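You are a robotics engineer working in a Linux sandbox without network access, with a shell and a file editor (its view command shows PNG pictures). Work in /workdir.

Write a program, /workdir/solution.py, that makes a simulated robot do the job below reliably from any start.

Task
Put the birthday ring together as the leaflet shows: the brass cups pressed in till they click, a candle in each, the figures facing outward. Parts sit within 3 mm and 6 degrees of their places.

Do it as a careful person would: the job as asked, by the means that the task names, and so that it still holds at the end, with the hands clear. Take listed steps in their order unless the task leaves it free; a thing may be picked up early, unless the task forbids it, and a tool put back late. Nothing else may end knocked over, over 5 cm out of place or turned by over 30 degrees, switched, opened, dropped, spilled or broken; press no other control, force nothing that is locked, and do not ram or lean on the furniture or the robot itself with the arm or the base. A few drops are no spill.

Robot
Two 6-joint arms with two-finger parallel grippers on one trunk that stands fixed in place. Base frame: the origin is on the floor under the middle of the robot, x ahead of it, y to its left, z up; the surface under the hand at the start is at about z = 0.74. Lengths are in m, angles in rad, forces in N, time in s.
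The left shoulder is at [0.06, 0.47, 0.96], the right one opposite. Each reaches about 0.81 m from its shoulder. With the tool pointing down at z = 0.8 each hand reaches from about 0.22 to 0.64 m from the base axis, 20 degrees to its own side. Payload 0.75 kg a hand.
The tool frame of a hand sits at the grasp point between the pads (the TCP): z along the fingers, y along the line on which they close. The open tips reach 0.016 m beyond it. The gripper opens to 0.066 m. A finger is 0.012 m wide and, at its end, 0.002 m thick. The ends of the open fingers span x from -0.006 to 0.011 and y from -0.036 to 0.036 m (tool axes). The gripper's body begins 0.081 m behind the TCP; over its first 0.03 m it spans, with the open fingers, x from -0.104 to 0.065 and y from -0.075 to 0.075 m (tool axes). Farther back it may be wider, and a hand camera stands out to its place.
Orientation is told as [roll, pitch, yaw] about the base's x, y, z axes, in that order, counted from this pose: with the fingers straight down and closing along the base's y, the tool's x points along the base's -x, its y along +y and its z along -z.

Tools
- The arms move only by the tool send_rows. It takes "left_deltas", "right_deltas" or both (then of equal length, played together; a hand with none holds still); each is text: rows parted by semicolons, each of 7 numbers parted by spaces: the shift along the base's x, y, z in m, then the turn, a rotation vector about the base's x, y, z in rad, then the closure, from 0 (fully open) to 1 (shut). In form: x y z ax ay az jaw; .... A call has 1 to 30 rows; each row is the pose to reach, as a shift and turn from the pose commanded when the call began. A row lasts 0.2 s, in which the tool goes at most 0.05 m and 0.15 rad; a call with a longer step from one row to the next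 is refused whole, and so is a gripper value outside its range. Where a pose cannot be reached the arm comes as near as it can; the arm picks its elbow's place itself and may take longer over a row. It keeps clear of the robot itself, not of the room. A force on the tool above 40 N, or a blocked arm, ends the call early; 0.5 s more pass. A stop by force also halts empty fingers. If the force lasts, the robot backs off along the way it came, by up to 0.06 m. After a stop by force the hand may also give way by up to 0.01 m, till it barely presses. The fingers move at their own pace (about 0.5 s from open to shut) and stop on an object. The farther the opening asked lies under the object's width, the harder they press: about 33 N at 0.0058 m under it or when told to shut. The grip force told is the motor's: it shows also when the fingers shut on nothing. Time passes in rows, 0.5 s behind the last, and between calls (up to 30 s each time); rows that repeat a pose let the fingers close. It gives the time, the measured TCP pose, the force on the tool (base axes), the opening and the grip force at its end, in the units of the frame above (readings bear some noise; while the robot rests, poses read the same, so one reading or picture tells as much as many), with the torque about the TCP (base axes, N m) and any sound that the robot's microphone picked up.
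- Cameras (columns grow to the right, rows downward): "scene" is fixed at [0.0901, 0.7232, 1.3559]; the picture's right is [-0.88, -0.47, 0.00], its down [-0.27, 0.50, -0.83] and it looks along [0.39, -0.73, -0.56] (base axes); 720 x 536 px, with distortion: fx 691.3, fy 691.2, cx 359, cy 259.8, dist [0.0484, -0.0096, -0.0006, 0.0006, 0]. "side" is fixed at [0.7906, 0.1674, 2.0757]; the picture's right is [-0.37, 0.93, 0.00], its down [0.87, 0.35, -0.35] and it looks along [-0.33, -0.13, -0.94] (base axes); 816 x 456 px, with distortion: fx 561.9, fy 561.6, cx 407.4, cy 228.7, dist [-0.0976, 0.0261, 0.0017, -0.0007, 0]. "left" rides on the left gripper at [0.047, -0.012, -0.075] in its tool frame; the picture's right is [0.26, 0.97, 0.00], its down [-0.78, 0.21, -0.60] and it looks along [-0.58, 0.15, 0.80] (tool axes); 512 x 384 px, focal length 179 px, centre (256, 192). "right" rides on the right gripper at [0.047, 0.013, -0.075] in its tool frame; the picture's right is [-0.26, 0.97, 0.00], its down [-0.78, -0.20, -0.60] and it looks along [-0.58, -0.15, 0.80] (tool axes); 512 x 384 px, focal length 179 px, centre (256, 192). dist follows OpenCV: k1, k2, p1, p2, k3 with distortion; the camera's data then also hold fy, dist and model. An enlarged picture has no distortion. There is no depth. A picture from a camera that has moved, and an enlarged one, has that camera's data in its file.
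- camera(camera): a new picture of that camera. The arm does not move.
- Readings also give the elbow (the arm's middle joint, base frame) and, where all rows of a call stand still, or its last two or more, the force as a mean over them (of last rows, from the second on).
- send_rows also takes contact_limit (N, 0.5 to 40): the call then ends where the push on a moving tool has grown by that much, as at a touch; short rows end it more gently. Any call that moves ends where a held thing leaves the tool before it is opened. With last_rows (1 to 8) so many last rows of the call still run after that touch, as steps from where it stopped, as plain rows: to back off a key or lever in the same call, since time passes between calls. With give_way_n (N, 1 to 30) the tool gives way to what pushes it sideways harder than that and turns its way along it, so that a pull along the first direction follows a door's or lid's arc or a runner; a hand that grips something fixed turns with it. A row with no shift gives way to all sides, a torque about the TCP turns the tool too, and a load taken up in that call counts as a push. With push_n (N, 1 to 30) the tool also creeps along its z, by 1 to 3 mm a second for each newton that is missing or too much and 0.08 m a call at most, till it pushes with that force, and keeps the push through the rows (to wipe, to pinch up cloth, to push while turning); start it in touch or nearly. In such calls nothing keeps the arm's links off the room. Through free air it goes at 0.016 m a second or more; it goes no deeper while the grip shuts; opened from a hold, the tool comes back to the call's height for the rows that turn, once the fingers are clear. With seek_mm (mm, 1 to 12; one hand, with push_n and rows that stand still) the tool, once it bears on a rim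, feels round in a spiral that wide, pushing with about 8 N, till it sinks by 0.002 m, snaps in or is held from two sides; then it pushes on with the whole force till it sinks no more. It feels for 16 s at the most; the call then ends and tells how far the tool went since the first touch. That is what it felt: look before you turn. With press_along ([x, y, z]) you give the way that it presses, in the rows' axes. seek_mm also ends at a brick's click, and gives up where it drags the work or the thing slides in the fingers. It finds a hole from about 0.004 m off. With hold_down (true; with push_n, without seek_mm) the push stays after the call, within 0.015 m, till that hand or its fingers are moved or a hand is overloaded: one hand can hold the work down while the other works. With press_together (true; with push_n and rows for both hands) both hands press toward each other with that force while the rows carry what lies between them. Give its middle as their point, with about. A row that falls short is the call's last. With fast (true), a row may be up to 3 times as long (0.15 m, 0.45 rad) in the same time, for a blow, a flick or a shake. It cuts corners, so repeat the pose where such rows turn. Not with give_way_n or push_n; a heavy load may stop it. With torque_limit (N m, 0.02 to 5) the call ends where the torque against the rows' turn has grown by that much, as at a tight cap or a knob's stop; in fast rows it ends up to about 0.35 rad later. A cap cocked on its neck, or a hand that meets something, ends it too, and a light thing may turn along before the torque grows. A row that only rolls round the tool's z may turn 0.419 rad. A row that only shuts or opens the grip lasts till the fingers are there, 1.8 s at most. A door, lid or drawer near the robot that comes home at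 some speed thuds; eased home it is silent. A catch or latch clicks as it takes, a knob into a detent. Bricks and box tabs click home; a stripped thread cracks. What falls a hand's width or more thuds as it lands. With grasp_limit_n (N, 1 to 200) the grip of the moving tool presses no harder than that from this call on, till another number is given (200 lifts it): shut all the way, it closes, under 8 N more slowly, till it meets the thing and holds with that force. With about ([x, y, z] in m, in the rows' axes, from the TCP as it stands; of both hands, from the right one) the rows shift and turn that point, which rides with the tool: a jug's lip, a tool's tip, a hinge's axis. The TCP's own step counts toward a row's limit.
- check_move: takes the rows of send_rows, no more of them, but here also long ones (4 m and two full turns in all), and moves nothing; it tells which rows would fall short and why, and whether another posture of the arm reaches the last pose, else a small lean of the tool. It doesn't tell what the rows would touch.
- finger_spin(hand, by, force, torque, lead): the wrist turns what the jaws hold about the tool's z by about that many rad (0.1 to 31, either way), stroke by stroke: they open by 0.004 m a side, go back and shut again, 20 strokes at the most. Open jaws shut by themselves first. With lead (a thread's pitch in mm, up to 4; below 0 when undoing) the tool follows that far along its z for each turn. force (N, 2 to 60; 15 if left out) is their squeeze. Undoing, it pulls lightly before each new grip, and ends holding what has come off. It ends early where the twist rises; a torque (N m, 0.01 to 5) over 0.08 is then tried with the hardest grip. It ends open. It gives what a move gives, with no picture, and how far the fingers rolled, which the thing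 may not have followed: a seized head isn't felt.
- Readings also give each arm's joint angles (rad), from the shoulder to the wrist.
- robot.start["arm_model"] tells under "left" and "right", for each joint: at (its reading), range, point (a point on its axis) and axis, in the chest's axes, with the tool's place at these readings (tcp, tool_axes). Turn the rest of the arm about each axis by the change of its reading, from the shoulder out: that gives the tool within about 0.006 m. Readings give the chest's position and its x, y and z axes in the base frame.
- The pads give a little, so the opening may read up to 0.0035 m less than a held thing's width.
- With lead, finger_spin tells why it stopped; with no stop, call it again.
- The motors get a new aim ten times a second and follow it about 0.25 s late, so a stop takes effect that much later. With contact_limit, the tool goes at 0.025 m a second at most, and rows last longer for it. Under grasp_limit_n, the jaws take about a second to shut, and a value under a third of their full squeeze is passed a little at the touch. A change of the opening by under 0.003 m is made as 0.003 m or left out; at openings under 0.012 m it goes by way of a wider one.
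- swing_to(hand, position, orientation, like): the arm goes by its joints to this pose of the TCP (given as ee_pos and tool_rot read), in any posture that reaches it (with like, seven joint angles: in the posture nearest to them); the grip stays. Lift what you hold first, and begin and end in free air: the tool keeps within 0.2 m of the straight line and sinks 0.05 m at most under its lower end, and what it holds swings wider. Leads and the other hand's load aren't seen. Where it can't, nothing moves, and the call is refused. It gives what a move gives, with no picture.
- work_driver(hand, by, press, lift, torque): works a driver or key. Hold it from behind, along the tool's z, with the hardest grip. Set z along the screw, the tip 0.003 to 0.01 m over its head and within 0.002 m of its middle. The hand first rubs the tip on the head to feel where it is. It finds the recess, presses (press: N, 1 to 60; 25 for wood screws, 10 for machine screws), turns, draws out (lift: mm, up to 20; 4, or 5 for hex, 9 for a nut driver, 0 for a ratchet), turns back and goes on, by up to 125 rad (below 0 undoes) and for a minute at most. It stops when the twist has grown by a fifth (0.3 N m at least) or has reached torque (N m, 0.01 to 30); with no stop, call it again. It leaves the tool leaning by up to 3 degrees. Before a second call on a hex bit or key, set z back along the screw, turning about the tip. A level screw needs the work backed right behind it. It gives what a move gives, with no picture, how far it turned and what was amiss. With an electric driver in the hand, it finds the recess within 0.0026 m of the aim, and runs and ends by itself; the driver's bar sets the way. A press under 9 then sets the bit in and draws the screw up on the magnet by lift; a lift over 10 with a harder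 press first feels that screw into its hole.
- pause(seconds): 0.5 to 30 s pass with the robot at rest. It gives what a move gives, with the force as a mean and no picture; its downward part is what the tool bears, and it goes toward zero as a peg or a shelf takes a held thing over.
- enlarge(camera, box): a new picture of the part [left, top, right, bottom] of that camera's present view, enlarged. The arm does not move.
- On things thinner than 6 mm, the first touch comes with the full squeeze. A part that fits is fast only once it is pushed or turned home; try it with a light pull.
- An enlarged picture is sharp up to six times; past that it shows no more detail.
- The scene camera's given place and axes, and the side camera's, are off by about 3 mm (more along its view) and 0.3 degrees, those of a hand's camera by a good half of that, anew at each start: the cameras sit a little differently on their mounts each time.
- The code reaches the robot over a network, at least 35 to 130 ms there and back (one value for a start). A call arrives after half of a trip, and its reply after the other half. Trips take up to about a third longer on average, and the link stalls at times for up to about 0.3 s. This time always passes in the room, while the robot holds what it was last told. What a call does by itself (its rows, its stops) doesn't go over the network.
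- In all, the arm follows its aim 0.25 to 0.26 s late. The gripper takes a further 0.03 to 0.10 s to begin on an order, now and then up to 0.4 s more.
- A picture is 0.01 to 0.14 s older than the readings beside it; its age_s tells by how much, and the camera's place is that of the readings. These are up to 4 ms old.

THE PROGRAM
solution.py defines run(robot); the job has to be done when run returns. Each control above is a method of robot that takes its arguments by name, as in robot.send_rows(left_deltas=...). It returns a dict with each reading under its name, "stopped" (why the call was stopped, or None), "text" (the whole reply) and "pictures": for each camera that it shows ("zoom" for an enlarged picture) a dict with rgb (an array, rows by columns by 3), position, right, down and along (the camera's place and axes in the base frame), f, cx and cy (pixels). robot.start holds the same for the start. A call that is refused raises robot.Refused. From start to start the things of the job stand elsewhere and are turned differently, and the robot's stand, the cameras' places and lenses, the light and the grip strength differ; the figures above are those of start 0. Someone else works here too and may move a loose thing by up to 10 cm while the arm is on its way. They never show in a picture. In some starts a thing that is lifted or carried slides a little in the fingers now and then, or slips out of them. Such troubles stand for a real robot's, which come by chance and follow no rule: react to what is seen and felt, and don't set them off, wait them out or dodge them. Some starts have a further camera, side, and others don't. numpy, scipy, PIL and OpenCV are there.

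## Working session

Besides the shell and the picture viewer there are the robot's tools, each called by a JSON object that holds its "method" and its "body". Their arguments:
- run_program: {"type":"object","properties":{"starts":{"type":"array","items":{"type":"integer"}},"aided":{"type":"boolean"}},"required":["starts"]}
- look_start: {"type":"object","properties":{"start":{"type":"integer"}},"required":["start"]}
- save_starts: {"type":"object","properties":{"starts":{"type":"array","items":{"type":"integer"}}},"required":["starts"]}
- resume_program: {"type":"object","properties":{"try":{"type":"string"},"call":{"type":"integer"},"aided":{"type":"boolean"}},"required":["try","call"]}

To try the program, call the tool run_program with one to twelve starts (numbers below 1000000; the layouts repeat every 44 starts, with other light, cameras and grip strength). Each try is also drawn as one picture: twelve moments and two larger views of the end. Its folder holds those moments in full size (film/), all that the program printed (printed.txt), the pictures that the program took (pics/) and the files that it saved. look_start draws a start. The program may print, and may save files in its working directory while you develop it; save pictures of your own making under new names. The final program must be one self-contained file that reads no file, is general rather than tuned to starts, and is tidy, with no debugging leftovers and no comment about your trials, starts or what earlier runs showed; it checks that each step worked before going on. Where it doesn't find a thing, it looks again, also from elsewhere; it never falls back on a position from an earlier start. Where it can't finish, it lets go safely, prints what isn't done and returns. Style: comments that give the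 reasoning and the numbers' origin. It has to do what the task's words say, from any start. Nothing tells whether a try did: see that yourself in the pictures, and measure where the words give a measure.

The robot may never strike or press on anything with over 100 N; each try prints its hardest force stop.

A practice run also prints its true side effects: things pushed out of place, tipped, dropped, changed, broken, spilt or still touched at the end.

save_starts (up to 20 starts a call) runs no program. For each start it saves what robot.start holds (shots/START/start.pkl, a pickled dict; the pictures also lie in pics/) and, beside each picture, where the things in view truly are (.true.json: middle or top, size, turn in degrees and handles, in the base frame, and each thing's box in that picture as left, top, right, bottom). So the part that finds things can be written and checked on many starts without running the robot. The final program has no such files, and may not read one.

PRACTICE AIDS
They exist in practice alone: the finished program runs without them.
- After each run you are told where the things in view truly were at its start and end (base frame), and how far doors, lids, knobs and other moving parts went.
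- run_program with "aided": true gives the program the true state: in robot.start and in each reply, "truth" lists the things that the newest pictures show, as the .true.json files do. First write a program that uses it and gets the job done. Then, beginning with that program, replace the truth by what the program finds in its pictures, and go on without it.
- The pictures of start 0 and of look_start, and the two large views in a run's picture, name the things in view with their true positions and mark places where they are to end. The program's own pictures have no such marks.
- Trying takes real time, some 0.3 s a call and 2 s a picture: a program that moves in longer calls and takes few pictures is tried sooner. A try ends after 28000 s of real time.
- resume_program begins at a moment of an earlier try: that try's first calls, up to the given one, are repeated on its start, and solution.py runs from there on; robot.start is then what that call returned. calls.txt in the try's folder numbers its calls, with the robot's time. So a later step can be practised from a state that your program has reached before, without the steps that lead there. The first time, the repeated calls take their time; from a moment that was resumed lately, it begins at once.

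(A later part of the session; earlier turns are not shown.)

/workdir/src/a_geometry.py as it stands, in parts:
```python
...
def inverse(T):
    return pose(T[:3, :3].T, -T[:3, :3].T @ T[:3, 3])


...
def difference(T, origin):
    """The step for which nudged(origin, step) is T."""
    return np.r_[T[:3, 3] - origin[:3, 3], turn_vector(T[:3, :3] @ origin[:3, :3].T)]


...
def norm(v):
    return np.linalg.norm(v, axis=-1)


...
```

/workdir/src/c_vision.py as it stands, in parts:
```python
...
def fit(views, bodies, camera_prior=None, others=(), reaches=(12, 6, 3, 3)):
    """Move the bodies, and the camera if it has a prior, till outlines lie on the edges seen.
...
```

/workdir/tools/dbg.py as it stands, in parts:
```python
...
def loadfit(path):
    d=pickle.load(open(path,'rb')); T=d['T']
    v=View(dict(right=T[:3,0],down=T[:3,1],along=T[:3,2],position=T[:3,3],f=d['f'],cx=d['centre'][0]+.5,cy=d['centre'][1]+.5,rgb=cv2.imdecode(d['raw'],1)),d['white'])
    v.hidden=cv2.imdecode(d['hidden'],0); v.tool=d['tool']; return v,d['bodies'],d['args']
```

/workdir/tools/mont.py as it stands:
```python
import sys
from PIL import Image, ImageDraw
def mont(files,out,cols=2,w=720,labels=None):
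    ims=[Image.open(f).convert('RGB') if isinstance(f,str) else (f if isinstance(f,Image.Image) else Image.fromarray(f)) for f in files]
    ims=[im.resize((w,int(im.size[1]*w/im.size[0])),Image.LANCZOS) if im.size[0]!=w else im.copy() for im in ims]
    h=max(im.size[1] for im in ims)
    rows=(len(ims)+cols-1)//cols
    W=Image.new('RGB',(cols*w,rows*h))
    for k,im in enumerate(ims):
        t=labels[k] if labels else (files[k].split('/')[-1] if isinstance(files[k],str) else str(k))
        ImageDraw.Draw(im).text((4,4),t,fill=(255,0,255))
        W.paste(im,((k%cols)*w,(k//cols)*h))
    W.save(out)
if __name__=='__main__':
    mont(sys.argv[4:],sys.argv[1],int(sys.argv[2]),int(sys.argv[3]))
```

```bash
cd /workdir; cat src/e_finding.py src/f_table.py
```

```text
from d_arm import *


# ---------------------------------------------------------------- finding the parts

CELL = 3 * MM
LAYERS = np.array([4, 11, 19, 28, 38, 49, 61]) * MM      # heights over the table
AREA = (np.array([0.14, -0.52]), np.array([0.82, 0.52]))  # all that the hands can reach on it


def grid_points(area, z):
    x, y = np.meshgrid(*(np.arange(low, high, CELL) for low, high in zip(*area)), indexing="ij")
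    return np.stack([x, y, np.full_like(x, z)], -1)


def seen_at(view, points, image, hidden):
    """A picture's values at a grid of points, and weights that are zero where it shows none."""
    pixels = view.project(points)
    depth = view.depth(points)
    shown = view.inside(pixels, 1) & (depth > 0.02) & (view.sample(pixels, hidden) == 0)
    # Pictures count by their sharpness, up to the half millimetre per pixel that is of use.
    return view.sample(pixels, image), shown * np.minimum(view.f / np.maximum(depth, 0.02) / 2000, 1) ** 2


def colour_volume(views, colour, area, layers, known=()):
    """How far the views agree on a colour in each cell of space; things known hide their part."""
    total = weights = 0.0
    for view in views:
        hidden = view.hidden.copy()
        for kind, T in known:
            hidden |= cv2.dilate(view.draw(SOLIDS[kind], T), np.ones((3, 3), np.uint8))
        points = np.concatenate([grid_points(area, TABLE + z) for z in layers])
        like, weight = seen_at(view, points, view.likeness(colour), hidden)
        total, weights = total + like * weight, weights + weight
    # A cell that no picture shows speaks neither for the colour nor against it.
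    volume = (total + 0.3 * 0.02) / (weights + 0.02)
    return volume.reshape(len(layers), -1, volume.shape[1])


def proposals(views, kind, area=AREA, known=(), least=0.45):
    """Poses of a part that are filled with its colour: for one place after another, the best few."""
    layers = LAYERS[1:2] if kind in QUARTERS else LAYERS
    volume = colour_volume(views, SOLIDS[kind][0].colour, area, layers, known)
    seeds = np.argwhere(volume.max(0) > 0.55)
    volume = np.pad(volume, ((0, 0), (30, 30), (30, 30)))
    options, ways, scores = [], [], []
    for way, rest in enumerate(resting_poses(kind)):
        standing = abs(rest[2, 2]) > 0.9 and kind not in QUARTERS
        for yaw in range(0, 360 if not standing else 180 if kind in FIGURES else 1, 10):
            T = pose(rot_z(yaw * DEG)) @ rest
            core = apply(T, CORES[kind])
            middle = np.zeros(2) if kind in QUARTERS else core[:, :2].mean(0)
            cells = seeds[:, None] + 30 + np.rint((core[:, :2] - middle) / CELL).astype(int)
            layer = np.abs(core[:, 2:] - TABLE - layers).argmin(1)
            scores.append(volume[layer, cells[..., 0], cells[..., 1]].mean(1))
            options.append(shifted(T, np.r_[-middle, 0]))
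            ways.append(way)
    scores = np.array(scores)
    apart = 70 * MM if kind in QUARTERS else 30 * MM if kind in FIGURES else 20 * MM
    while scores.size and scores.max() > least:
        near = norm(seeds - seeds[scores.max(0).argmax()]) * CELL < apart
        best, chosen = scores[:, near].max(1), []
        for i in np.argsort(-best):
            alike = [options[j] for j in chosen if ways[j] == ways[i]]
            if (best[i] > 0.75 * best.max() and len(alike) < 2
                    and all(norm(difference(options[i], T)[3:]) > 35 * DEG for T in alike)):
                chosen.append(i)
        # Where a pose fits over a patch of cells, the patch's middle is taken.
        places = [area[0] + seeds[near][scores[i, near] > best[i] - 0.03].mean(0) * CELL for i in chosen]
        yield best.max(), [shifted(options[i], np.r_[place, 0]) for i, place in zip(chosen, places)]
        scores[:, near] = 0


def resting_body(kind, T, shift=5 * MM, yaw=15 * DEG):
    """A body for a part that rests on the table, where only a candle has room to lean."""
    standing = abs(T[2, 2]) > 0.9
    rise, tip = (0.2 * MM, 0.1 * DEG) if standing and kind != "candle" else (2 * MM, 2 * DEG)
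    sunk = 15 * MM if standing and kind == "candle" else -1.0
    return Body(kind, T, spread([shift, shift, rise], [tip, tip, yaw]), sunk)


def showing(views, kind, T, most=5):
    """The views that show a part best."""
    def worth(view):
        core = apply(T, CORES[kind])
        pixels = view.project(core)
        share = np.mean(view.inside(pixels, 2) & ~view.lookup(view.hidden, pixels) & (view.depth(core) > 0.02))
        return share ** 2 * view.f / norm(core.mean(0) - view.T[:3, 3]) * (share > 0.3)

    return [view for view in sorted(views, key=worth, reverse=True)[:most] if worth(view) > 0]


def find(views, kind, area=AREA, known=(), tries=30):
    """Parts of a kind that the views show, as fitted bodies, the surest first."""
    found = []
    for _, (colour_score, poses) in zip(range(tries), proposals(views, kind, area, known)):
        bodies = [resting_body(kind, T) for T in poses]
        chosen = showing(views, kind, poses[0])
        if not chosen:
            continue
        for body in bodies:
            reach = 4 * MM * max(view.f / view.depth(body.T[:3, 3]) for view in chosen)
            fit(chosen, [body], None, known, (max(reach, 5), max(reach / 2, 4), 3))
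        best = max(bodies, key=lambda body: body.score)
        best.colour_score = colour_score
        found.append(best)
    return sorted(found, key=lambda body: -body.score * body.colour_score)


# ---------------------------------------------------------------- calibrating the arms
# The hands lie some degrees from where they are read, mostly through the joints' zeros. Seeing
# the same parts from many postures gives those zeros, and the parts' places along with them.

ERROR_SPREAD = np.r_[0.025, 0.010, 0.010, 0.055, 0.055, 0.055, [4 * MM] * 3, [0.005] * 3,
                     [0.7 * MM] * 3, [0.004] * 3]


def camera_shift(views):
    """How far a camera sits from its nominal place, from where it sees the open fingertips."""
    shifts = []
    for view in views:
        view.T, view.hidden = view.arm.mount, np.zeros_like(view.hidden)
        tips = Body("fingertips", np.eye(4), spread(2.5 * MM, 1e-4))
        fit([view], [tips], reaches=(24, 12, 6, 3))
        shifts.append((tips.matched, -tips.T[:3, 3]))
    shifts.sort(key=lambda item: -item[0])
    return np.median([shift for _, shift in shifts[:len(shifts) // 2 + 1]], 0)


class Sighting:
    """A part's pose as one picture alone has it, and how well that picture tells it."""

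    def __init__(self, view, index, body, information):
        self.view, self.index, self.camera, self.T = view, index, view.T, body.T
        sight = body.T[:3, 3] - view.T[:3, 3]
        # A blurred outline seems a little too large or small, which spoils the distance of small
        # parts; the readings themselves are good to half a millimetre and a tenth of a degree.
        blur = np.r_[sight * (0.004 if body.kind in QUARTERS else 0.05), np.zeros(3)]
        noise = np.diag(np.r_[[0.7 * MM] * 3, [0.003] * 3] ** 2)
        self.information = np.linalg.inv(np.linalg.inv(information) + np.outer(blur, blur) + noise)


def sighting(view, index, kind, T, others, slack):
    """Fit a part to one picture, from a pose that may be off by slack; None if it does not fit."""
    tip = 0.1 if kind in QUARTERS else 0.03
    body = Body(kind, T, spread(2 * slack, [tip, tip, 0.15]), resting_body(kind, T).sunk)
    reach = slack * view.f / view.depth(T[:3, 3])
    H = fit([view], [body], None, others, [r for r in (reach, reach * 0.6, reach * 0.3) if r > 4] + [4, 3])
    if body.score > 0.6 and body.matched > (40 if kind in QUARTERS else 12):
        return Sighting(view, index, body, H[6:, 6:] - 0.9 * body.prior)
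    return None


def adjust(arms, sightings, parts, centres):
    """Solve for the arms' errors, which scatter about centres, and the poses of parts."""
    base = 18 * len(arms)
    for round_ in range(8):
        size = base + 6 * len(parts)
        H, g = np.zeros((size, size)), np.zeros(size)
        for i, arm in enumerate(arms):
            k = slice(18 * i, 18 * i + 18)
            H[k, k], g[k] = np.diag(ERROR_SPREAD ** -2), (centres[i] - arm.errors) / ERROR_SPREAD ** 2
        for i, part in enumerate(parts):
            k = slice(base + 6 * i, base + 6 * i + 6)
            H[k, k], g[k] = part.prior, -part.prior @ difference(part.T, part.before)
        slopes = {view: camera_slopes(view) for view in {s.view for s in sightings}}
        for s in sightings:
            camera, slope = slopes[s.view]
            T = parts[s.index].T
            miss = difference(s.camera @ inverse(camera) @ T, s.T)
            moved = np.vstack([slope[:3] + cross(slope[3:].T, T[:3, 3] - camera[:3, 3]).T, slope[3:]])
            J = np.c_[-moved, np.eye(6)]
            # The first rounds forgive much; the later ones leave out what does not agree.
            W = s.information / (1 + miss @ s.information @ miss / (9 * 4.0 ** max(4 - round_, 0)))
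            k = np.r_[18 * arms.index(s.view.arm) + np.arange(18), base + 6 * s.index + np.arange(6)]
            H[np.ix_(k, k)] += J.T @ W @ J
            g[k] -= J.T @ W @ miss
        step = np.linalg.solve(H, g)
        for i, arm in enumerate(arms):
            arm.calibrate(arm.errors + step[18 * i:18 * i + 18])
        for i, part in enumerate(parts):
            part.T = nudged(part.T, step[base + 6 * i:base + 6 * i + 6])


def camera_slopes(view):
    """A view's camera pose, and how it changes with each of its arm's errors."""
    arm, errors = view.arm, view.arm.errors
    poses = []
    for step in np.vstack([np.eye(18) * 1e-5, np.zeros(18)]):
        arm.calibrate(errors + step)
        poses.append(arm.tool(view.q) @ arm.eye)
    return poses[-1], np.array([difference(T, poses[-1]) for T in poses[:-1]]).T / 1e-5


def first_sightings(views):
    """The quarters as each picture alone shows them, before the arms are calibrated."""
    sightings = []
    for view in views:
        for index, kind in enumerate(QUARTERS):
            for _, (_, poses) in zip(range(2), proposals([view], kind, least=0.65)):
                sightings.append(sighting(view, index, kind, poses[0], (), 12 * MM))
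    return [s for s in sightings if s is not None]


def calibrate(arms, views):
    """Find the arms' errors and the four quarters; None if a quarter was not seen."""
    centres = []
    for arm in arms:
        own = [view for view in views if view.arm is arm]
        arm.white = np.median([table_white(view.raw) for view in own], 0)
        for view in own:
            view.balance(arm.white)
        centres.append(np.r_[np.zeros(12), camera_shift(own), np.zeros(3)])
        arm.calibrate(centres[-1])
        for view in own:
            view.place()
    sightings, parts = first_sightings(views), []
    for index, kind in enumerate(QUARTERS):
        poses = [s.T for s in sightings if s.index == index]
        if len(poses) < 2:
            return None
        # The sighting nearest to the others starts each quarter off, so stray ones do not.
        T = min(poses, key=lambda T: sum(min(norm(T[:2, 3] - U[:2, 3]), 0.06) for U in poses))
        parts.append(resting_body(kind, flat(*T[:2, 3], yaw_of(T)), 0.1, 1.0))
    for slack in (6 * MM, 3 * MM, None):
        adjust(arms, sightings, parts, centres)
        for view in views:
            view.place()
        if slack:
            sightings = [sighting(view, index, part.kind, part.T,
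                                  [(other.kind, other.T) for other in parts if other is not part], slack)
                         for index, part in enumerate(parts)
                         for view in showing(views, part.kind, part.T, len(views))]
            sightings = [s for s in sightings if s is not None]
    return parts
from e_finding import *


# ---------------------------------------------------------------- what else is on the table

LEAFLET_SIZE = np.array([420, 305]) * MM     # A3 on a stand that leans back by 30 degrees
LEAFLET_AXES = rot_y(30 * DEG) @ np.array([[0, 0, -1], [-1, 0, 0], [0, 1, 0.0]])
# Patches of plain colour in its drawings: mm right of its middle and up from the table.
LEAFLET_SPOTS = {"blue": [(-178, 222), (-153, 232), (-130, 230), (88, 76), (101, 78)],
                 "green": [(-81, 228), (-74, 208), (71, 48), (76, 35), (-135, 45)],
                 "yellow": [(45, 206), (75, 211), (88, 25), (112, 28), (-100, 23)],
                 "red": [(175, 240), (181, 222), (124, 58), (118, 70), (-70, 52)]}


def find_leaflet(views):
    """The leaflet's pose (x right, y up its face, z out of it), or None if no view shows it."""
    def match(places):
        score = 0.0
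        for colour, spots in LEAFLET_SPOTS.items():
            x, y, z = (np.array(spots) * MM @ LEAFLET_AXES[:, :2].T).T
            c, s = np.cos(places[:, 2:]), np.sin(places[:, 2:])
            points = np.stack([places[:, :1] + c * x - s * y, places[:, 1:2] + s * x + c * y,
                               TABLE + z + 0 * c], -1)
            seen = [seen_at(view, points, view.likeness(colour), view.hidden) for view in views]
            score += (sum(like * weight for like, weight in seen)
                      / (sum(weight for _, weight in seen) + 0.02)).mean(1)
        return score / len(LEAFLET_SPOTS)

    place, span = np.array([0.65, 0.0, 0.0]), np.array([0.15, 0.3, 12 * DEG])
    for steps in (np.array([8 * MM, 8 * MM, 4 * DEG]), np.array([2 * MM, 2 * MM, 0.7 * DEG])):
        axes = [np.arange(-reach, reach + step / 2, step) for reach, step in zip(span, steps)]
        places = place + np.stack(np.meshgrid(*axes), -1).reshape(-1, 3)
        score = match(places)
        place, span = places[score > 0.95 * score.max()].mean(0), 1.5 * steps
    return flat(*place) @ pose(LEAFLET_AXES) if score.max() > 0.4 else None


def bareness(view):
    """How much each pixel looks like the bare table: pale, and not much darker than in a shadow."""
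    light = view.rgb.mean(2)
    pale = np.clip((0.20 - np.hypot(*chroma(view.rgb))) / 0.08, 0, 1)
    usual = np.percentile(light[(pale > 0.5) & (view.hidden == 0)], 70) if pale.any() else 255
    return (pale * np.clip((light / usual - 0.22) / 0.1, 0, 1)).astype(np.float32)


class Table:
    """Where the table top is bare, and how high the racks and other people's things stand on it."""

    def __init__(self, views, parts):
        self.leaflet = find_leaflet(views)
        points = grid_points(AREA, TABLE + LAYERS[0])
        self.cells = points[..., :2]
        total, weights, clear = 0.01, 0.01, []
        for view in views:
            known = np.zeros_like(view.hidden)
            for kind, T in parts:
                known |= cv2.dilate(view.draw(SOLIDS[kind], T), np.ones((7, 7), np.uint8))
            bare = bareness(view)
            clear.append(cv2.erode(np.max([bare, view.likeness("wood"), known], 0), np.ones((5, 5))))
            bare, weight = seen_at(view, points, bare, view.hidden | known)
            total, weights = total + bare * np.sqrt(weight), weights + np.sqrt(weight)
        covered = total / weights < 0.6

        # The floor shows along the map's near border; thin dark lines, like the joint to the
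        # next table, must not tie other things to it.
        solid = ndimage.binary_opening(np.pad(covered, 2, "edge"), np.ones((4, 4)))[2:-2, 2:-2]
        labels, _ = ndimage.label(solid)
        floor = np.isin(labels, labels[0][labels[0] > 0])
        behind = np.zeros_like(floor)
        if self.leaflet is not None:
            behind = leaflet_distance(self.leaflet, points) < 3 * MM
        rim = ndimage.binary_dilation(floor, iterations=5)     # it lies in the robot's shadow
        taken = ndimage.binary_opening(covered & ~rim & ~behind, np.ones((3, 3)))

        # The wooden racks are boards 20 mm thick. Above that, the space over a taken cell is
        # empty from where one view sees the table, a board or a known part through it.
        steps = np.arange(22, 200, 4) * MM
        stacks = points[taken][:, None] * [1, 1, 0] + np.outer(TABLE + steps, UP)
        empty = np.zeros(stacks.shape[:2], bool)
        for view, image in zip(views, clear):
            bare, weight = seen_at(view, stacks, image, view.hidden)
            empty |= (bare > 0.7) & (weight > 0)
        empty[:, -1] = True
        self.heights = np.zeros(taken.shape)
        self.heights[taken] = steps[empty.argmax(1)]

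        under_parts = np.zeros_like(covered)
        for kind, T in parts:
            for x, y, radius, _ in columns(kind, T):
                under_parts |= norm(self.cells - [x, y]) < radius + 12 * MM
        self.bare = ((weights > 0.06) | under_parts) & ~taken & ~floor & ~behind
        self.room = ndimage.distance_transform_edt(np.pad(self.bare, 1))[1:-1, 1:-1] * CELL
        tops = ndimage.maximum_filter(self.heights, 2, origin=-1)[::2, ::2]
        self.columns = np.c_[self.cells[::2, ::2][tops > 0] + CELL / 2,
                             np.full((tops > 0).sum(), CELL), TABLE + tops[tops > 0]]

    def room_at(self, places):
        """The radius of the bare patch round each of these places."""
        index = np.clip(np.rint((places - AREA[0]) / CELL).astype(int), 0, np.array(self.room.shape) - 1)
        return self.room[index[..., 0], index[..., 1]]


def leaflet_distance(leaflet, points):
    """Distance from the leaflet and from the space behind it that its stand takes up."""
    u, v, out = np.moveaxis(apply(inverse(leaflet), points), -1, 0)
    beyond = np.maximum([np.abs(u) - LEAFLET_SIZE[0] / 2, v - LEAFLET_SIZE[1], out], 0)
    return np.sqrt((beyond ** 2).sum(0))


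def columns(kind, T):
    """A part as upright cylinders that contain it: rows of x, y, radius and top."""
    if kind in QUARTERS:
        angle = np.linspace(-42, 42, 13) * DEG
        spine = np.vstack([np.c_[r * np.sin(angle), r * np.cos(angle) - 82, 0 * angle + 18]
                           for r in (69, 82, 95)] + [[64.3, -30.4, 18]])
        return np.insert(apply(T, spine * MM), 2, 9.5 * MM, axis=1)
    if kind in FIGURES and T[2, 2] > 0.9:
        half, top = corners(kind).max(0)[::2]
        spine = apply(T, [(x, 0, top) for x in np.linspace(-1, 1, 5) * (half - 5 * MM)] + [(0, 0, 17 * MM)])
        return np.insert(spine, 2, [7 * MM] * 5 + [11 * MM], axis=1)
    if abs(T[2, 2]) > 0.9:
        radius, top = corners(kind).max(0)[::2]
        ends = apply(T, np.outer([0, 0.5, 1], UP * top))
        return np.c_[ends[:, :2], [radius] * 3, np.maximum(ends[:, 2], ends[[0, 0, 2], 2])]
    # A lying part is covered by thin columns over its corners and its core.
    points = apply(T, np.vstack([corners(kind), CORES[kind]]))
    cells = np.unique(np.rint(points[:, :2] / (5 * MM)), axis=0) * 5 * MM
    return np.c_[cells, np.tile([6 * MM if kind == "candle" else 4 * MM, points[:, 2].max()], (len(cells), 1))]
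```

```bash
cd /workdir; cat src/g_room.py tools/dev.py tools/dbg.py solution.py; sed -n 150,260p runs/025_start0/log.txt | cut -c1-200 | grep -v '^   fit' 
```

```text
from f_table import *


# ---------------------------------------------------------------- room for the hands

MARGINS = np.array([1.5, 3, 5, 8, 12, 18]) * MM
DECK = (0.177, 0.835)              # front edge and top of the slab on which the arms stand
# The gripper's body as boxes in the right tool's frame (mm), measured in pictures of it: the
# fingers' rail, the camera, the second camera's case and the wrist.
BODY = [((-28, 28), (-75, 75), (-106, -81)), ((20, 65), (2, 24), (-88, -64)),
        ((-110, -25), (-22, 22), (-142, -95)), ((-30, 30), (-25, 25), (-200, -106))]


def spaced(low, high, step=8.0):
    return np.linspace(low, high, int(np.ceil((high - low) / step)) + 1)


def box_points(*spans):
    """Points on the faces of a box, closer together than a candle is thick."""
    points = np.stack(np.meshgrid(*(spaced(*span) for span in spans)), -1).reshape(-1, 3)
    return points[((points == points.min(0)) | (points == points.max(0))).any(1)]


BODY_POINTS = np.vstack([box_points(*box) for box in BODY]) * MM


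def finger_points(width):
    points = []
    for z in spaced(FINGER[0, 0], FINGER[-1, 0], 5.5):
        x0, x1, y0, y1 = (np.interp(z, FINGER[:, 0], column) for column in FINGER.T[1:])
        points.append(box_points((x0, x1), (y0, y1), (z, z)) * MM + [0, width / 2, 0])
    return np.vstack(points + [p * [1, -1, 1] for p in points])


def hand_points(arm, width):
    return np.vstack([finger_points(width), BODY_POINTS * [1, arm.side, 1]])


def part_points(kind):
    return np.vstack([corners(kind)[::2], CORES[kind]])


class Room:
    """Heights of all that stands on the table, one map for each margin by which it is grown.

    Everything counts as solid down to the table, so a pose that is clear can be reached from above.
    """

    ORIGIN, SHAPE, PIXEL = np.array([0.0, -0.75]), (640, 1000), 1.5 * MM

    def __init__(self, cylinders, base=None):
        self.maps = np.zeros((len(MARGINS), *self.SHAPE), np.float32)
        cylinders = cylinders[np.argsort(cylinders[:, 3])]
        centres = np.rint((cylinders[:, :2] - self.ORIGIN) / self.PIXEL * 8).astype(int).tolist()
        for heights, margin in zip(self.maps, MARGINS):
            for (row, column), (_, _, radius, top) in zip(centres, cylinders):
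                cv2.circle(heights, (column, row), int((radius + margin) / self.PIXEL * 8),
                           top + margin, -1, shift=3)
        if base is not None:
            np.maximum(self.maps, base.maps, out=self.maps)

    def clearance(self, points):
        """The widest margin that a set of points keeps, for each of several sets; 0 if none."""
        cells = np.rint((points[..., :2] - self.ORIGIN) / self.PIXEL).astype(int)
        rows, cols = np.moveaxis(np.clip(cells, 0, np.array(self.SHAPE) - 1), -1, 0)
        clear = [(points[..., 2] > heights[rows, cols]).all(-1) for heights in self.maps]
        return np.r_[0, MARGINS][np.sum(clear, 0)]


def fixed_room(table):
    """The room that the racks, other people's things, the leaflet and the robot's deck leave."""
    cylinders = [table.columns]
    if table.leaflet is not None:
        u, v = np.meshgrid(spaced(-LEAFLET_SIZE[0] / 2, LEAFLET_SIZE[0] / 2, 4 * MM),
                           spaced(0, LEAFLET_SIZE[1], 8 * MM))
        face = apply(table.leaflet, np.c_[u.ravel(), v.ravel(), np.zeros(u.size)])
        cylinders.append(np.insert(face, 2, 3 * MM, axis=1))
    room = Room(np.vstack(cylinders))
    for heights, margin in zip(room.maps, MARGINS):
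        rows = int((DECK[0] + margin) / Room.PIXEL) + 1
        heights[:rows] = np.maximum(heights[:rows], DECK[1] + margin)
    return room


# ---------------------------------------------------------------- grips

PINCH = np.array([2.5, 0.0, 8.0]) * MM     # where the pads press, in the tool frame


class Grip:
    """A way to hold a part: the tool's pose in the part's frame, with the width that it pinches."""

    def __init__(self, point, yaw, lean, width, cost=0.0, back=0.0):
        R = rot_z(yaw) @ rot_y(lean * DEG) @ DOWN
        self.T = pose(R, np.asarray(point) * MM - R @ PINCH - R[:, 2] * back * MM)
        self.width, self.lean = width * MM, lean
        self.opening = self.width + 14 * MM
        # A leaning hand hides more of the work, and its errors grow.
        self.cost = cost + (lean / 20) ** 2


def grips_of(kind):
    """Grips lean only about the line on which the fingers close, so the pads stay flat on the part."""
    leans = (0, 8, -8, 16, -16, 24, -24, 32, -32, 40, -40)
    if kind in QUARTERS:
        return [Grip((82 * np.sin(at * DEG), 82 * np.cos(at * DEG) - 82, 11.5), yaw - at * DEG, lean, 44,
                     (at / 25) ** 2)
                for at in (0, 14, -14, 28, -28) for yaw in (0, np.pi) for lean in leans + (48, -48)]
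    # The steep grips take a part that lies on its side, and set it on its foot.
    steep = (45, -45, 54, -54)
    if kind == "cup":
        return ([Grip((0, 0, 24), 0, lean, 25) for lean in leans]
                + [Grip((0, 0, 23), 0, lean, 25) for lean in steep + (90, -90, 135, -135)])
    if kind == "candle":
        return ([Grip((0, 0, 55), 0, lean, 12) for lean in leans]
                + [Grip((0, 0, 50), 0, lean, 12, back=6) for lean in steep + (90, -90)])
    yaws = (0, np.pi) if kind == "five" else (0,)
    height, widest, across = {"five": (48, 36, 25), "flower": (42, 35.6, 39), "heart": (36, 37.5, 42)}[kind]
    return ([Grip((0, 0, height), yaw, lean, 12) for yaw in yaws for lean in leans]
            + [Grip((0, 0, widest), yaw + np.pi / 2, lean, across, 3, back=5)
               for yaw in yaws for lean in steep + (90, -90, 0, 20, -20, 35, -35)])


GRIPS = {kind: grips_of(kind) for kind in COUNTS}


def twins(kind, T):
    """The poses in which a part looks as it does at T."""
    if kind in QUARTERS or kind == "five":
        return T[None]
    # Round parts are counted from a level y axis, along which fingers can close on a lying one.
    first = np.arctan2(-T[2, 1], -T[2, 0]) if kind not in FIGURES and abs(T[2, 2]) < 0.9 else 0.0
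    angles = first + np.arange(0, 360, 180 if kind in FIGURES else 15) * DEG
    return np.array([T @ pose(rot_z(angle)) for angle in angles])


def grip_costs(arm, kind, T, room):
    """For each grip of a part at T, what it costs this arm (inf: impossible) and the part's pose."""
    poses = twins(kind, T)
    costs, chosen = np.full(len(GRIPS[kind]), np.inf), [T] * len(GRIPS[kind])
    shapes = {}
    for i, grip in enumerate(GRIPS[kind]):
        tools = poses @ grip.T
        raised = tools + pose(None, UP * 0.05) - np.eye(4)
        index = np.flatnonzero((np.abs(tools[:, 2, 1]) < 0.1) & (tools[:, 2, 2] < -np.cos(56 * DEG)))
        index = index[arm.reaches(tools[index], 0.04) & arm.reaches(raised[index])]
        if len(index) == 0:
            continue
        if grip.opening not in shapes:
            shapes[grip.opening] = hand_points(arm, grip.opening)
        points = apply(tools[index], shapes[grip.opening])
        clearance = room.clearance(points) * (points[:, -len(BODY_POINTS):, 2].min(1) > TABLE + 6 * MM)
        q = arm.joints(tools[index])
        # Clearance counts most; then a well bent elbow, and joints far from their ends.
        cost = ((9 * MM / np.maximum(clearance, 1e-6)) ** 2 + (np.maximum(1.05 - q[:, 2], 0) / 0.2) ** 2
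                + 0.5 * q[:, 3] ** 2 + 0.3 * (q[:, 5] / 2) ** 2)
        if clearance.max() > 0:
            costs[i], chosen[i] = cost.min(), poses[index[cost.argmin()]]
    return costs, chosen
# dev harness: logs and overlays round the real modules
import sys,pickle,os,time,traceback; sys.path[:0]=['/workdir/src','/workdir/tools']
import k_job, j_errand, h_world, i_plan, d_arm, c_vision
from k_job import *
from dbg import overlay
np.set_printoptions(precision=1,suppress=True,linewidth=200)
F=open('log.txt','a'); ROBOT=[None]; N=[0]; JOB=[None]
def log(*a): print(*a,file=F,flush=True)
def mm(v): return np.array(v)*1000
class Spy:
    USUAL=('time','left_','right_','chest','stops so far','right joints allow','left joints allow')
    def __init__(s,r): s.r=r; s.n=0; s.t=0
    def __getattr__(s,k):
        f=getattr(s.r,k)
        if not callable(f) or k=='Refused': return f
        def g(**kw):
            r=f(**kw); s.n+=1; s.t=r.get('time',s.t)
            if k not in('camera','enlarge'):
                for l in r['text'].split('\n'):
                    if not l.startswith(s.USUAL): log('    >>',s.n,k,l[:200])
            return r
        return g
def shot(view,items,tag=''):
    N[0]+=1; cv2.imwrite(f'o{N[0]:03d}{tag}.jpg',overlay(view,items)[...,::-1]); return N[0]
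def save(job,name):
    w=job.world; r=w.arms[0].robot; fx=w.fixed; w.fixed=None; rs=[a.reply for a in w.arms]; e=job.errand; job.errand=None
    for a in w.arms: a.robot=None; a.reply=None
    pickle.dump(job,open(name,'wb')); w.fixed=fx; job.errand=e
    for a,x in zip(w.arms,rs): a.robot=r; a.reply=x
def restore(robot,path):
    job=pickle.load(open(path,'rb')); w=job.world; w.fixed=fixed_room(w.table)
    for a in w.arms: a.robot=robot; a.read(robot.start)
    return job
def wrap_(cls,name,before=None,after=None):
    f=getattr(cls,name)
    def g(self,*a,**k):
        c=before(self,*a,**k) if before else None
        r=f(self,*a,**k)
        if after: after(self,r,c,*a,**k)
        return r
    setattr(cls,name,g)
def fit_(views,bodies,*a,**k):
    T0=[b.T.copy() for b in bodies]; v=views[0]
    rec=pickle.dumps(dict(raw=cv2.imencode('.jpg',v.raw,[1,96])[1],hidden=cv2.imencode('.png',v.hidden)[1],T=v.T,f=v.f,centre=v.centre,white=v.arm.white,bodies=bodies,args=a,tool=v.tool,arm=v.arm.name))
    H=c_vision.fit(views,bodies,*a,**k)
    n=shot(views[0],bodies,bodies[-1].kind); open(f'v{n:03d}.pkl','wb').write(rec)
    log('   fit',f'o{n}',*[f'{b.kind} {b.score:.2f}/{b.count} {mm(difference(b.T,T))}' for b,T in zip(bodies,T0)]); return H
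h_world.fit=j_errand.fit=k_job.fit=fit_
def things(w): return '; '.join(f"{t.kind} {t.T[0,3]:.3f},{t.T[1,3]:.3f}"+(f" y{yaw_of(t.T)/DEG:.0f}" if t.kind not in('cup','candle') else '')+(' LYING' if t.T[2,2]<.9 else '') for t in w.things if not t.seated)
_find=h_world.find
def find_(views,kind,*a,**k):
    r=_find(views,kind,*a,**k); log('   find',kind,len(views),*[f"[{b.colour_score*100:.0f} {b.score*100:.0f} {b.T[0,3]:.3f},{b.T[1,3]:.3f}{' L'*int(b.T[2,2]<.9)}]" for b in r[:COUNTS[kind]+1]]); return r
h_world.find=find_
def step0(job,place):
    n=ROBOT[0].n; save(job,f'j{n}.pkl'); log(f'STEP call {n} t {ROBOT[0].t:.0f}',place,'ring',mm(job.ring[:2,3]),round(yaw_of(job.ring)/DEG))
wrap_(Job,'step',step0)
wrap_(World,'survey',None,lambda w,*a:log('SURVEY',things(w)))
wrap_(World,'find_again',lambda w,t:log('FIND AGAIN',t,'call',ROBOT[0].n))
wrap_(Errand,'pick',lambda e:log('  pick',e.kind,e.arm.name,'lean',e.grip.lean,'w',mm(e.grip.width),'final',e.move.final,mm(e.move.start[:2,3]),'->',mm(e.move.end[:2,3])),lambda e,r,c:log('  picked',r,'w',mm(e.arm.width).round(1)))
def dip1(a,r,c,T,p,span=0): d=difference(a.T@pose(None,p),T@pose(None,p)); log('   dip',ROBOT[0].n-c,'calls',mm(d),'F',a.reply[a.name+'_ft_force'])
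wrap_(Arm,'dip',lambda *a:ROBOT[0].n,dip1)
wrap_(Arm,'sink',lambda a,d:(ROBOT[0].n,a.T),lambda a,r,c,d:log('   sink',ROBOT[0].n-c[0],'calls, to seat',round((d-.004)*1000,1),'went',mm(difference(a.T,c[1])),'F',a.reply[a.name+'_ft_force']))
wrap_(Arm,'press',lambda a,p,f:a.T@pose(None,p),lambda a,r,c,p,f:log('   press',f,'clicked',a.clicked,mm(difference(a.T@pose(None,p),c))))
wrap_(Errand,'give_up',lambda e:log('GIVE UP holds',e.holds(),'w',mm(e.arm.width)))
def insp(job,r,c,place,arm):
    if place.seat is not None: log('  inspected',mm(difference(place.thing.local,place.seat)))
wrap_(Job,'inspect',None,insp)
import builtins
def print_(*a): log('PRINT',*a); builtins.print(str(a[0])[:90])
k_job.print=print_
def main(robot,resume=None,call=0):
    robot=ROBOT[0]=Spy(robot); robot.n=call
    job=JOB[0]=restore(robot,resume) if resume else Job(robot)
    try: job.run()
    except Exception: log(traceback.format_exc()); raise
    save(job,'end.pkl'); log('END',robot.n,[str(p) for p in job.undone()]); print('undone',len(job.undone()))
import sys; sys.path[:0]=['/workdir/src','/workdir/tools']
from c_vision import *
import pickle,glob,time,json
from mont import mont
np.set_printoptions(precision=2,suppress=True,linewidth=200)
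def overlay(view,items,scale=1):
    im=cv2.resize(view.raw,None,fx=scale,fy=scale,interpolation=cv2.INTER_CUBIC) if scale!=1 else view.raw.copy()
    for it in items:
        b=it if isinstance(it,Body) else Body(it[0],it[1],None)
        for pts,n,c in outline_points(view,b,view.hidden,0*view.hidden,4.0/scale):
            for u in (view.project(pts)+0.5)*scale-0.5: cv2.circle(im,(int(round(u[0])),int(round(u[1]))),0 if scale==1 else 1,(0,255,255) if c!='blue' else (255,255,0),-1)
    return im
def truth_bodies(truth):
    out=[];qi=0
    for t in truth:
        n=t['name'];c=t['centre'];T=flat(c[0],c[1],t['yaw']*DEG)
        if 'quarter' in n: out.append((QUARTERS[qi],T@pose(None,(0,0.0088,0)))); qi+=1
        elif 'cup' in n: out.append(('cup',T))
        elif 'candle' in n: out.append(('candle',shifted(T,UP*0.005)))
        else: out.append((n.split()[0],T))
    return out

def loadfit(path):
    d=pickle.load(open(path,'rb')); T=d['T']
    v=View(dict(right=T[:3,0],down=T[:3,1],along=T[:3,2],position=T[:3,3],f=d['f'],cx=d['centre'][0]+.5,cy=d['centre'][1]+.5,rgb=cv2.imdecode(d['raw'],1)),d['white'])
    v.hidden=cv2.imdecode(d['hidden'],0); v.tool=d['tool']; return v,d['bodies'],d['args']
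import sys; sys.path[:0]=['/workdir/tools']
import dev
def run(robot): dev.main(robot,'/workdir/runs/023_start0/j392.pkl',392)
PRINT Trying again: the five sits 3.3 mm and 1 degrees off its place.
GIVE UP holds False w 26.5
STEP call 647 t 987 a five in the yellow quarter ring [349.5  42.4] -180
  pick five left lean 0 w 12.0 final True [384.9 116.6] -> [382.9 117.2]
  picked True w 11.5
   dip 2 calls [-0.8  1.1 -3.2  4.9  0.2 -5.7] F [-6.0, 6.3, 4.7]
   sink 2 calls, to seat 6.8 went [  1.5  -0.7 -10.   -3.3  -1.5  -2.5] F [-3.1, 4.0, 13.8]
PRINT Trying again: the five sits 3.7 mm and 2 degrees off its place.
GIVE UP holds False w 26.5
STEP call 668 t 1017 a five in the yellow quarter ring [348.2  42.9] -180
  pick five left lean 0 w 12.0 final True [383.8 117.1] -> [381.6 117.9]
  picked True w 11.5
   dip 2 calls [-0.2  0.9 -2.   3.3  3.9  0.7] F [-6.3, 7.9, 3.1]
   sink 3 calls, to seat 8.0 went [  1.1  -1.2 -11.9  -0.2  -2.   -0.5] F [-5.9, 8.0, 15.8]
PRINT Trying again: the five sits 4.0 mm and 1 degrees off its place.
GIVE UP holds False w 26.5
STEP call 689 t 1048 a five in the yellow quarter ring [347.4  42.5] -180
  pick five left lean 0 w 12.0 final True [383.1 116.9] -> [380.8 117.7]
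  picked True w 11.3
   dip 5 calls [-1.5  0.6 -3.4  5.9  3.8 -8.6] F [-3.8, 5.6, 5.4]
   sink 3 calls, to seat 6.6 went [  1.9  -0.8 -10.4  -2.   -3.3  -0.5] F [-4.9, 4.9, 15.4]
PRINT Trying again: the five sits 3.8 mm and 1 degrees off its place.
GIVE UP holds False w 26.5
STEP call 713 t 1080 a five in the yellow quarter ring [348.2  42.3] -180
  pick five left lean 0 w 12.0 final True [383.6 116.6] -> [381.6 117.3]
  picked True w 11.3
   dip 6 calls [-0.9  0.5 -2.4 -2.5  2.8  1.6] F [-3.6, 4.0, 4.0]
   sink 3 calls, to seat 7.6 went [  1.5  -0.9 -11.6   0.7  -2.5  -0.5] F [-12.2, 12.7, 14.2]
PRINT Trying again: the five sits 3.8 mm and 1 degrees off its place.
GIVE UP holds False w 26.5
STEP call 740 t 1116 a five in the yellow quarter ring [347.7  41.3] -180
  pick five left lean 0 w 12.0 final True [382.9 115.6] -> [381.1 116.2]
  picked True w 11.3
   dip 3 calls [-0.1 -0.9 -1.2  2.  -5.3 -4.1] F [2.9, -3.1, 6.2]
   sink 2 calls, to seat 8.8 went [  1.8  -0.3 -12.9  -1.6  -2.3  -1.6] F [0.7, -1.2, 9.9]
PRINT Trying again: the five sits 4.4 mm and 1 degrees off its place.
GIVE UP holds False w 26.5
STEP call 761 t 1146 a five in the yellow quarter ring [347.5  41. ] -180
  pick five left lean 0 w 12.0 final True [383.2 115. ] -> [380.9 115.9]
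  picked True w 11.5
   dip 2 calls [-0.6  0.6 -2.3  2.4  2.1 -2. ] F [-3.7, 5.2, 3.8]
   sink 3 calls, to seat 7.7 went [  1.   -1.2 -12.    0.7  -2.4  -2.5] F [-8.9, 10.0, 15.1]
PRINT Trying again: the five sits 4.0 mm and 1 degrees off its place.
GIVE UP holds False w 26.5
STEP call 782 t 1177 a five in the yellow quarter ring [347.3  41.1] -180
  pick five left lean 0 w 12.0 final True [383.1 115.2] -> [380.7 116. ]
  picked True w 11.3
   dip 3 calls [-0.5  1.1 -3.6  4.3  4.5  7.6] F [-5.7, 7.1, 3.5]
   sink 2 calls, to seat 6.4 went [  0.6  -0.6 -10.8   0.3   1.1  -1.4] F [-5.5, 6.9, 9.4]
PRINT Trying again: the five sits 4.3 mm and 1 degrees off its place.
GIVE UP holds False w 26.5
END 804 ['a five in the yellow quarter', 'a flower in the blue quarter', 'a heart in the red quarter']
```

```bash
cd /workdir; grep '^   fit' runs/025_start0/log.txt | tail -12 | cut -c1-200; rm -f /tmp/m.png; ls runs/025_start0 | grep -E '^o(068|1[0-9][0-9])' | tail -8; python tools/mont.py /tmp/m.png 2 700 runs/025_start0/o068five.jpg $(ls runs/025_start0/o*five.jpg | tail -3) && echo ok; ls runs/025_start0 | grep -v '^[ovj]'
```

```text
   fit o106 five 0.96/116 [ 0.2 -0.2  1.  -0.4 -1.1 -5.9]
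   fit o107 five 1.00/93 [-0.6  1.   0.7 17.1 15.9  0.7]
   fit o108 five 0.96/74 [-0.1  0.   0.   1.7  0.7  1.7]
   fit o109 yellow 1.00/77 [ 1.1  0.2  0.  -0.   0.1 -3.9]
   fit o110 yellow 1.00/89 [-1.4 -0.1  0.   0.   0.   6.6] five 0.95/92 [  0.4  -0.   -0.5  -4.9 -11.1   5.9]
   fit o111 five 0.80/140 [-0.5 -2.8  0.   0.1 -0.1  0. ]
   fit o112 five 0.59/147 [ 0.2 -3.1  0.   0.1  0.1 10.5]
   fit o113 five 0.90/124 [ 0.2  0.1  0.2 -1.8  4.8 -5.7]
   fit o114 five 0.97/96 [-0.1  0.4  1.   4.5 12.1 -0.7]
   fit o115 five 0.99/73 [-0.1 -0.   0.   0.1  0.4  1.1]
   fit o116 yellow 1.00/81 [  1.5  -0.3   0.    0.    0.  -15.2]
   fit o117 yellow 1.00/92 [-1.3  0.   0.   0.   0.  15.9] five 0.92/92 [  0.4  -0.3  -1.2  -7.9 -13.2   6.2]
o110five.jpg
o111five.jpg
o112five.jpg
o113five.jpg
o114five.jpg
o115five.jpg
o116yellow.jpg
o117five.jpg
ok
calls.txt
end.pkl
film
film.png
log.txt
pics
printed.txt
solution.py
```

View /tmp/m.png

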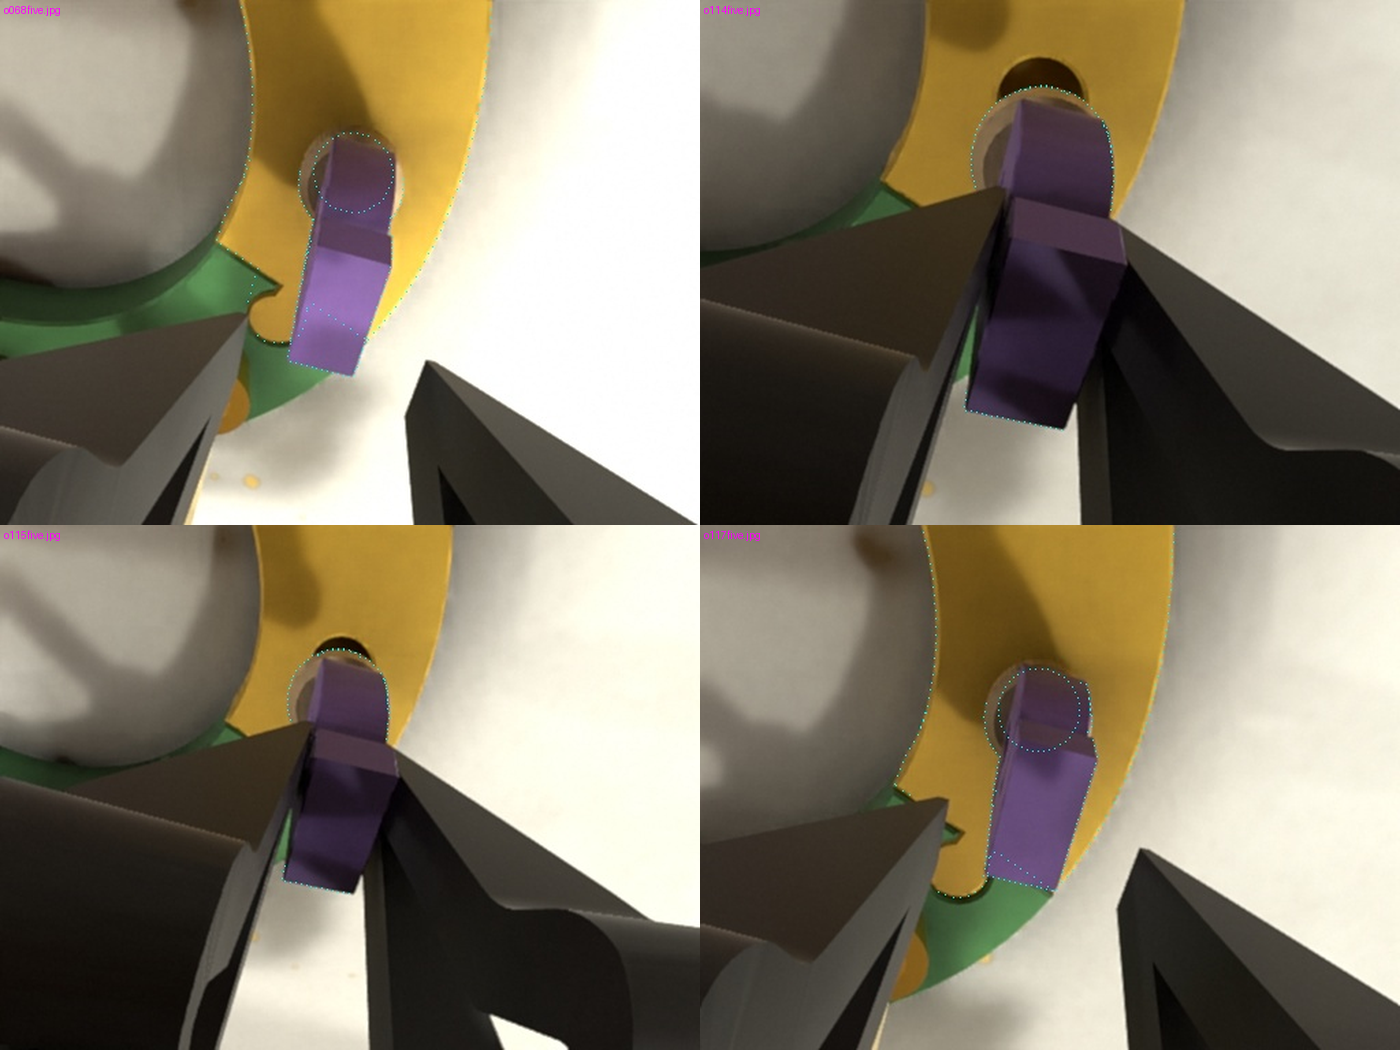

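```bash
cd /workdir; cat > /tmp/t.py <<'E'
import sys; sys.path[:0]=['/workdir/src','/workdir/tools']
from dbg import *
from k_job import *
for n in (68,75,82,89,96,103,110,117,6,14,21,30,36,42):
    try: v,bodies,args=loadfit(f'runs/025_start0/v{n:03d}.pkl')
    except Exception as e: print(n,e); continue
    if len(bodies)<2: print(n,'single'); continue
    T0=v.T.copy(); b0=[b.T.copy() for b in bodies]
    fit([v],bodies,*args)
    q,t=bodies
    loc=inverse(q.T)@t.T; loc0=inverse(b0[0])@b0[1]
    h=HOLES[np.argmin(norm(HOLES-loc[:3,3]))]
    print(n,t.kind,'rel hole',(loc[:3,3]-h)*1000,'before',(loc0[:3,3]-h)*1000,'cam',difference(v.T,T0)*1000,'abs z',(t.T[2,3]-TABLE)*1000)
E
python /tmp/t.py
```

```text
68 five rel hole [  2.03  -0.63 -13.37] before [  1.71  -2.77 -12.11] cam [ 0.01  0.3  -1.3   0.41  0.13 -0.03] abs z 4.956019468810413
75 five rel hole [  2.09  -0.7  -13.51] before [  0.64   0.24 -13.34] cam [ 0.27 -0.09 -1.13 -0.23 -0.67 -0.09] abs z 4.825826343382245
82 five rel hole [  2.07  -0.75 -13.85] before [  1.02  -0.36 -13.3 ] cam [ 0.1   0.12 -1.43  0.2  -0.34 -0.05] abs z 4.529507243475672
89 five rel hole [  1.93  -0.65 -13.83] before [  0.82  -0.38 -13.05] cam [ 0.09  0.02 -1.03 -0.14 -0.42 -0.08] abs z 4.581466067708706
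96 five rel hole [  1.81  -0.51 -13.96] before [  0.68  -0.42 -13.02] cam [ 0.19 -0.01 -0.98  0.05 -0.72 -0.08] abs z 4.478348839629609
103 five rel hole [  2.18  -0.76 -14.42] before [  1.81  -1.28 -13.47] cam [-0.01  0.22 -1.11  0.24 -0.22  0.01] abs z 4.052941383656528
110 five rel hole [  2.25  -0.74 -14.09] before [  0.69  -0.68 -13.59] cam [ 0.19  0.06 -1.02 -0.08 -0.44 -0.03] abs z 4.41318706713445
117 five rel hole [  1.79  -0.37 -14.52] before [  0.29   0.42 -13.58] cam [ 0.18  0.08 -1.14  0.1  -0.39 -0.04] abs z 4.019187167183191
6 cup rel hole [  1.08  -0.81 -10.58] before [-0.41 -0.48 -9.63] cam [ 0.19  0.51 -1.55  0.77 -0.89  0.1 ] abs z 7.773490404176964
14 candle rel hole [-0.01 -0.04  2.33] before [-0.71 -2.06  2.96] cam [-0.41  0.   -0.19  0.24 -0.58  0.17] abs z 20.550030859265767
21 candle rel hole [-0.25  0.28  2.25] before [-0.4   0.92  3.46] cam [-0.17  0.15 -0.91  1.12  0.2   0.25] abs z 20.527764674647674
30 candle rel hole [-0.4  -0.06  1.62] before [-0.36 -0.52  2.3 ] cam [-0.04  0.18 -0.2   0.01  0.27  0.15] abs z 19.880102569298508
36 candle rel hole [1.41 1.09 1.51] before [1.06 1.94 2.87] cam [-0.13 -0.17 -1.   -0.69 -1.23 -0.  ] abs z 19.92146739095968
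42 candle rel hole [ 0.95 -0.34  2.  ] before [ 0.87 -0.6   2.75] cam [-0.05  0.15 -2.15 -0.17  0.42  0.06] abs z 20.460846290617063
```

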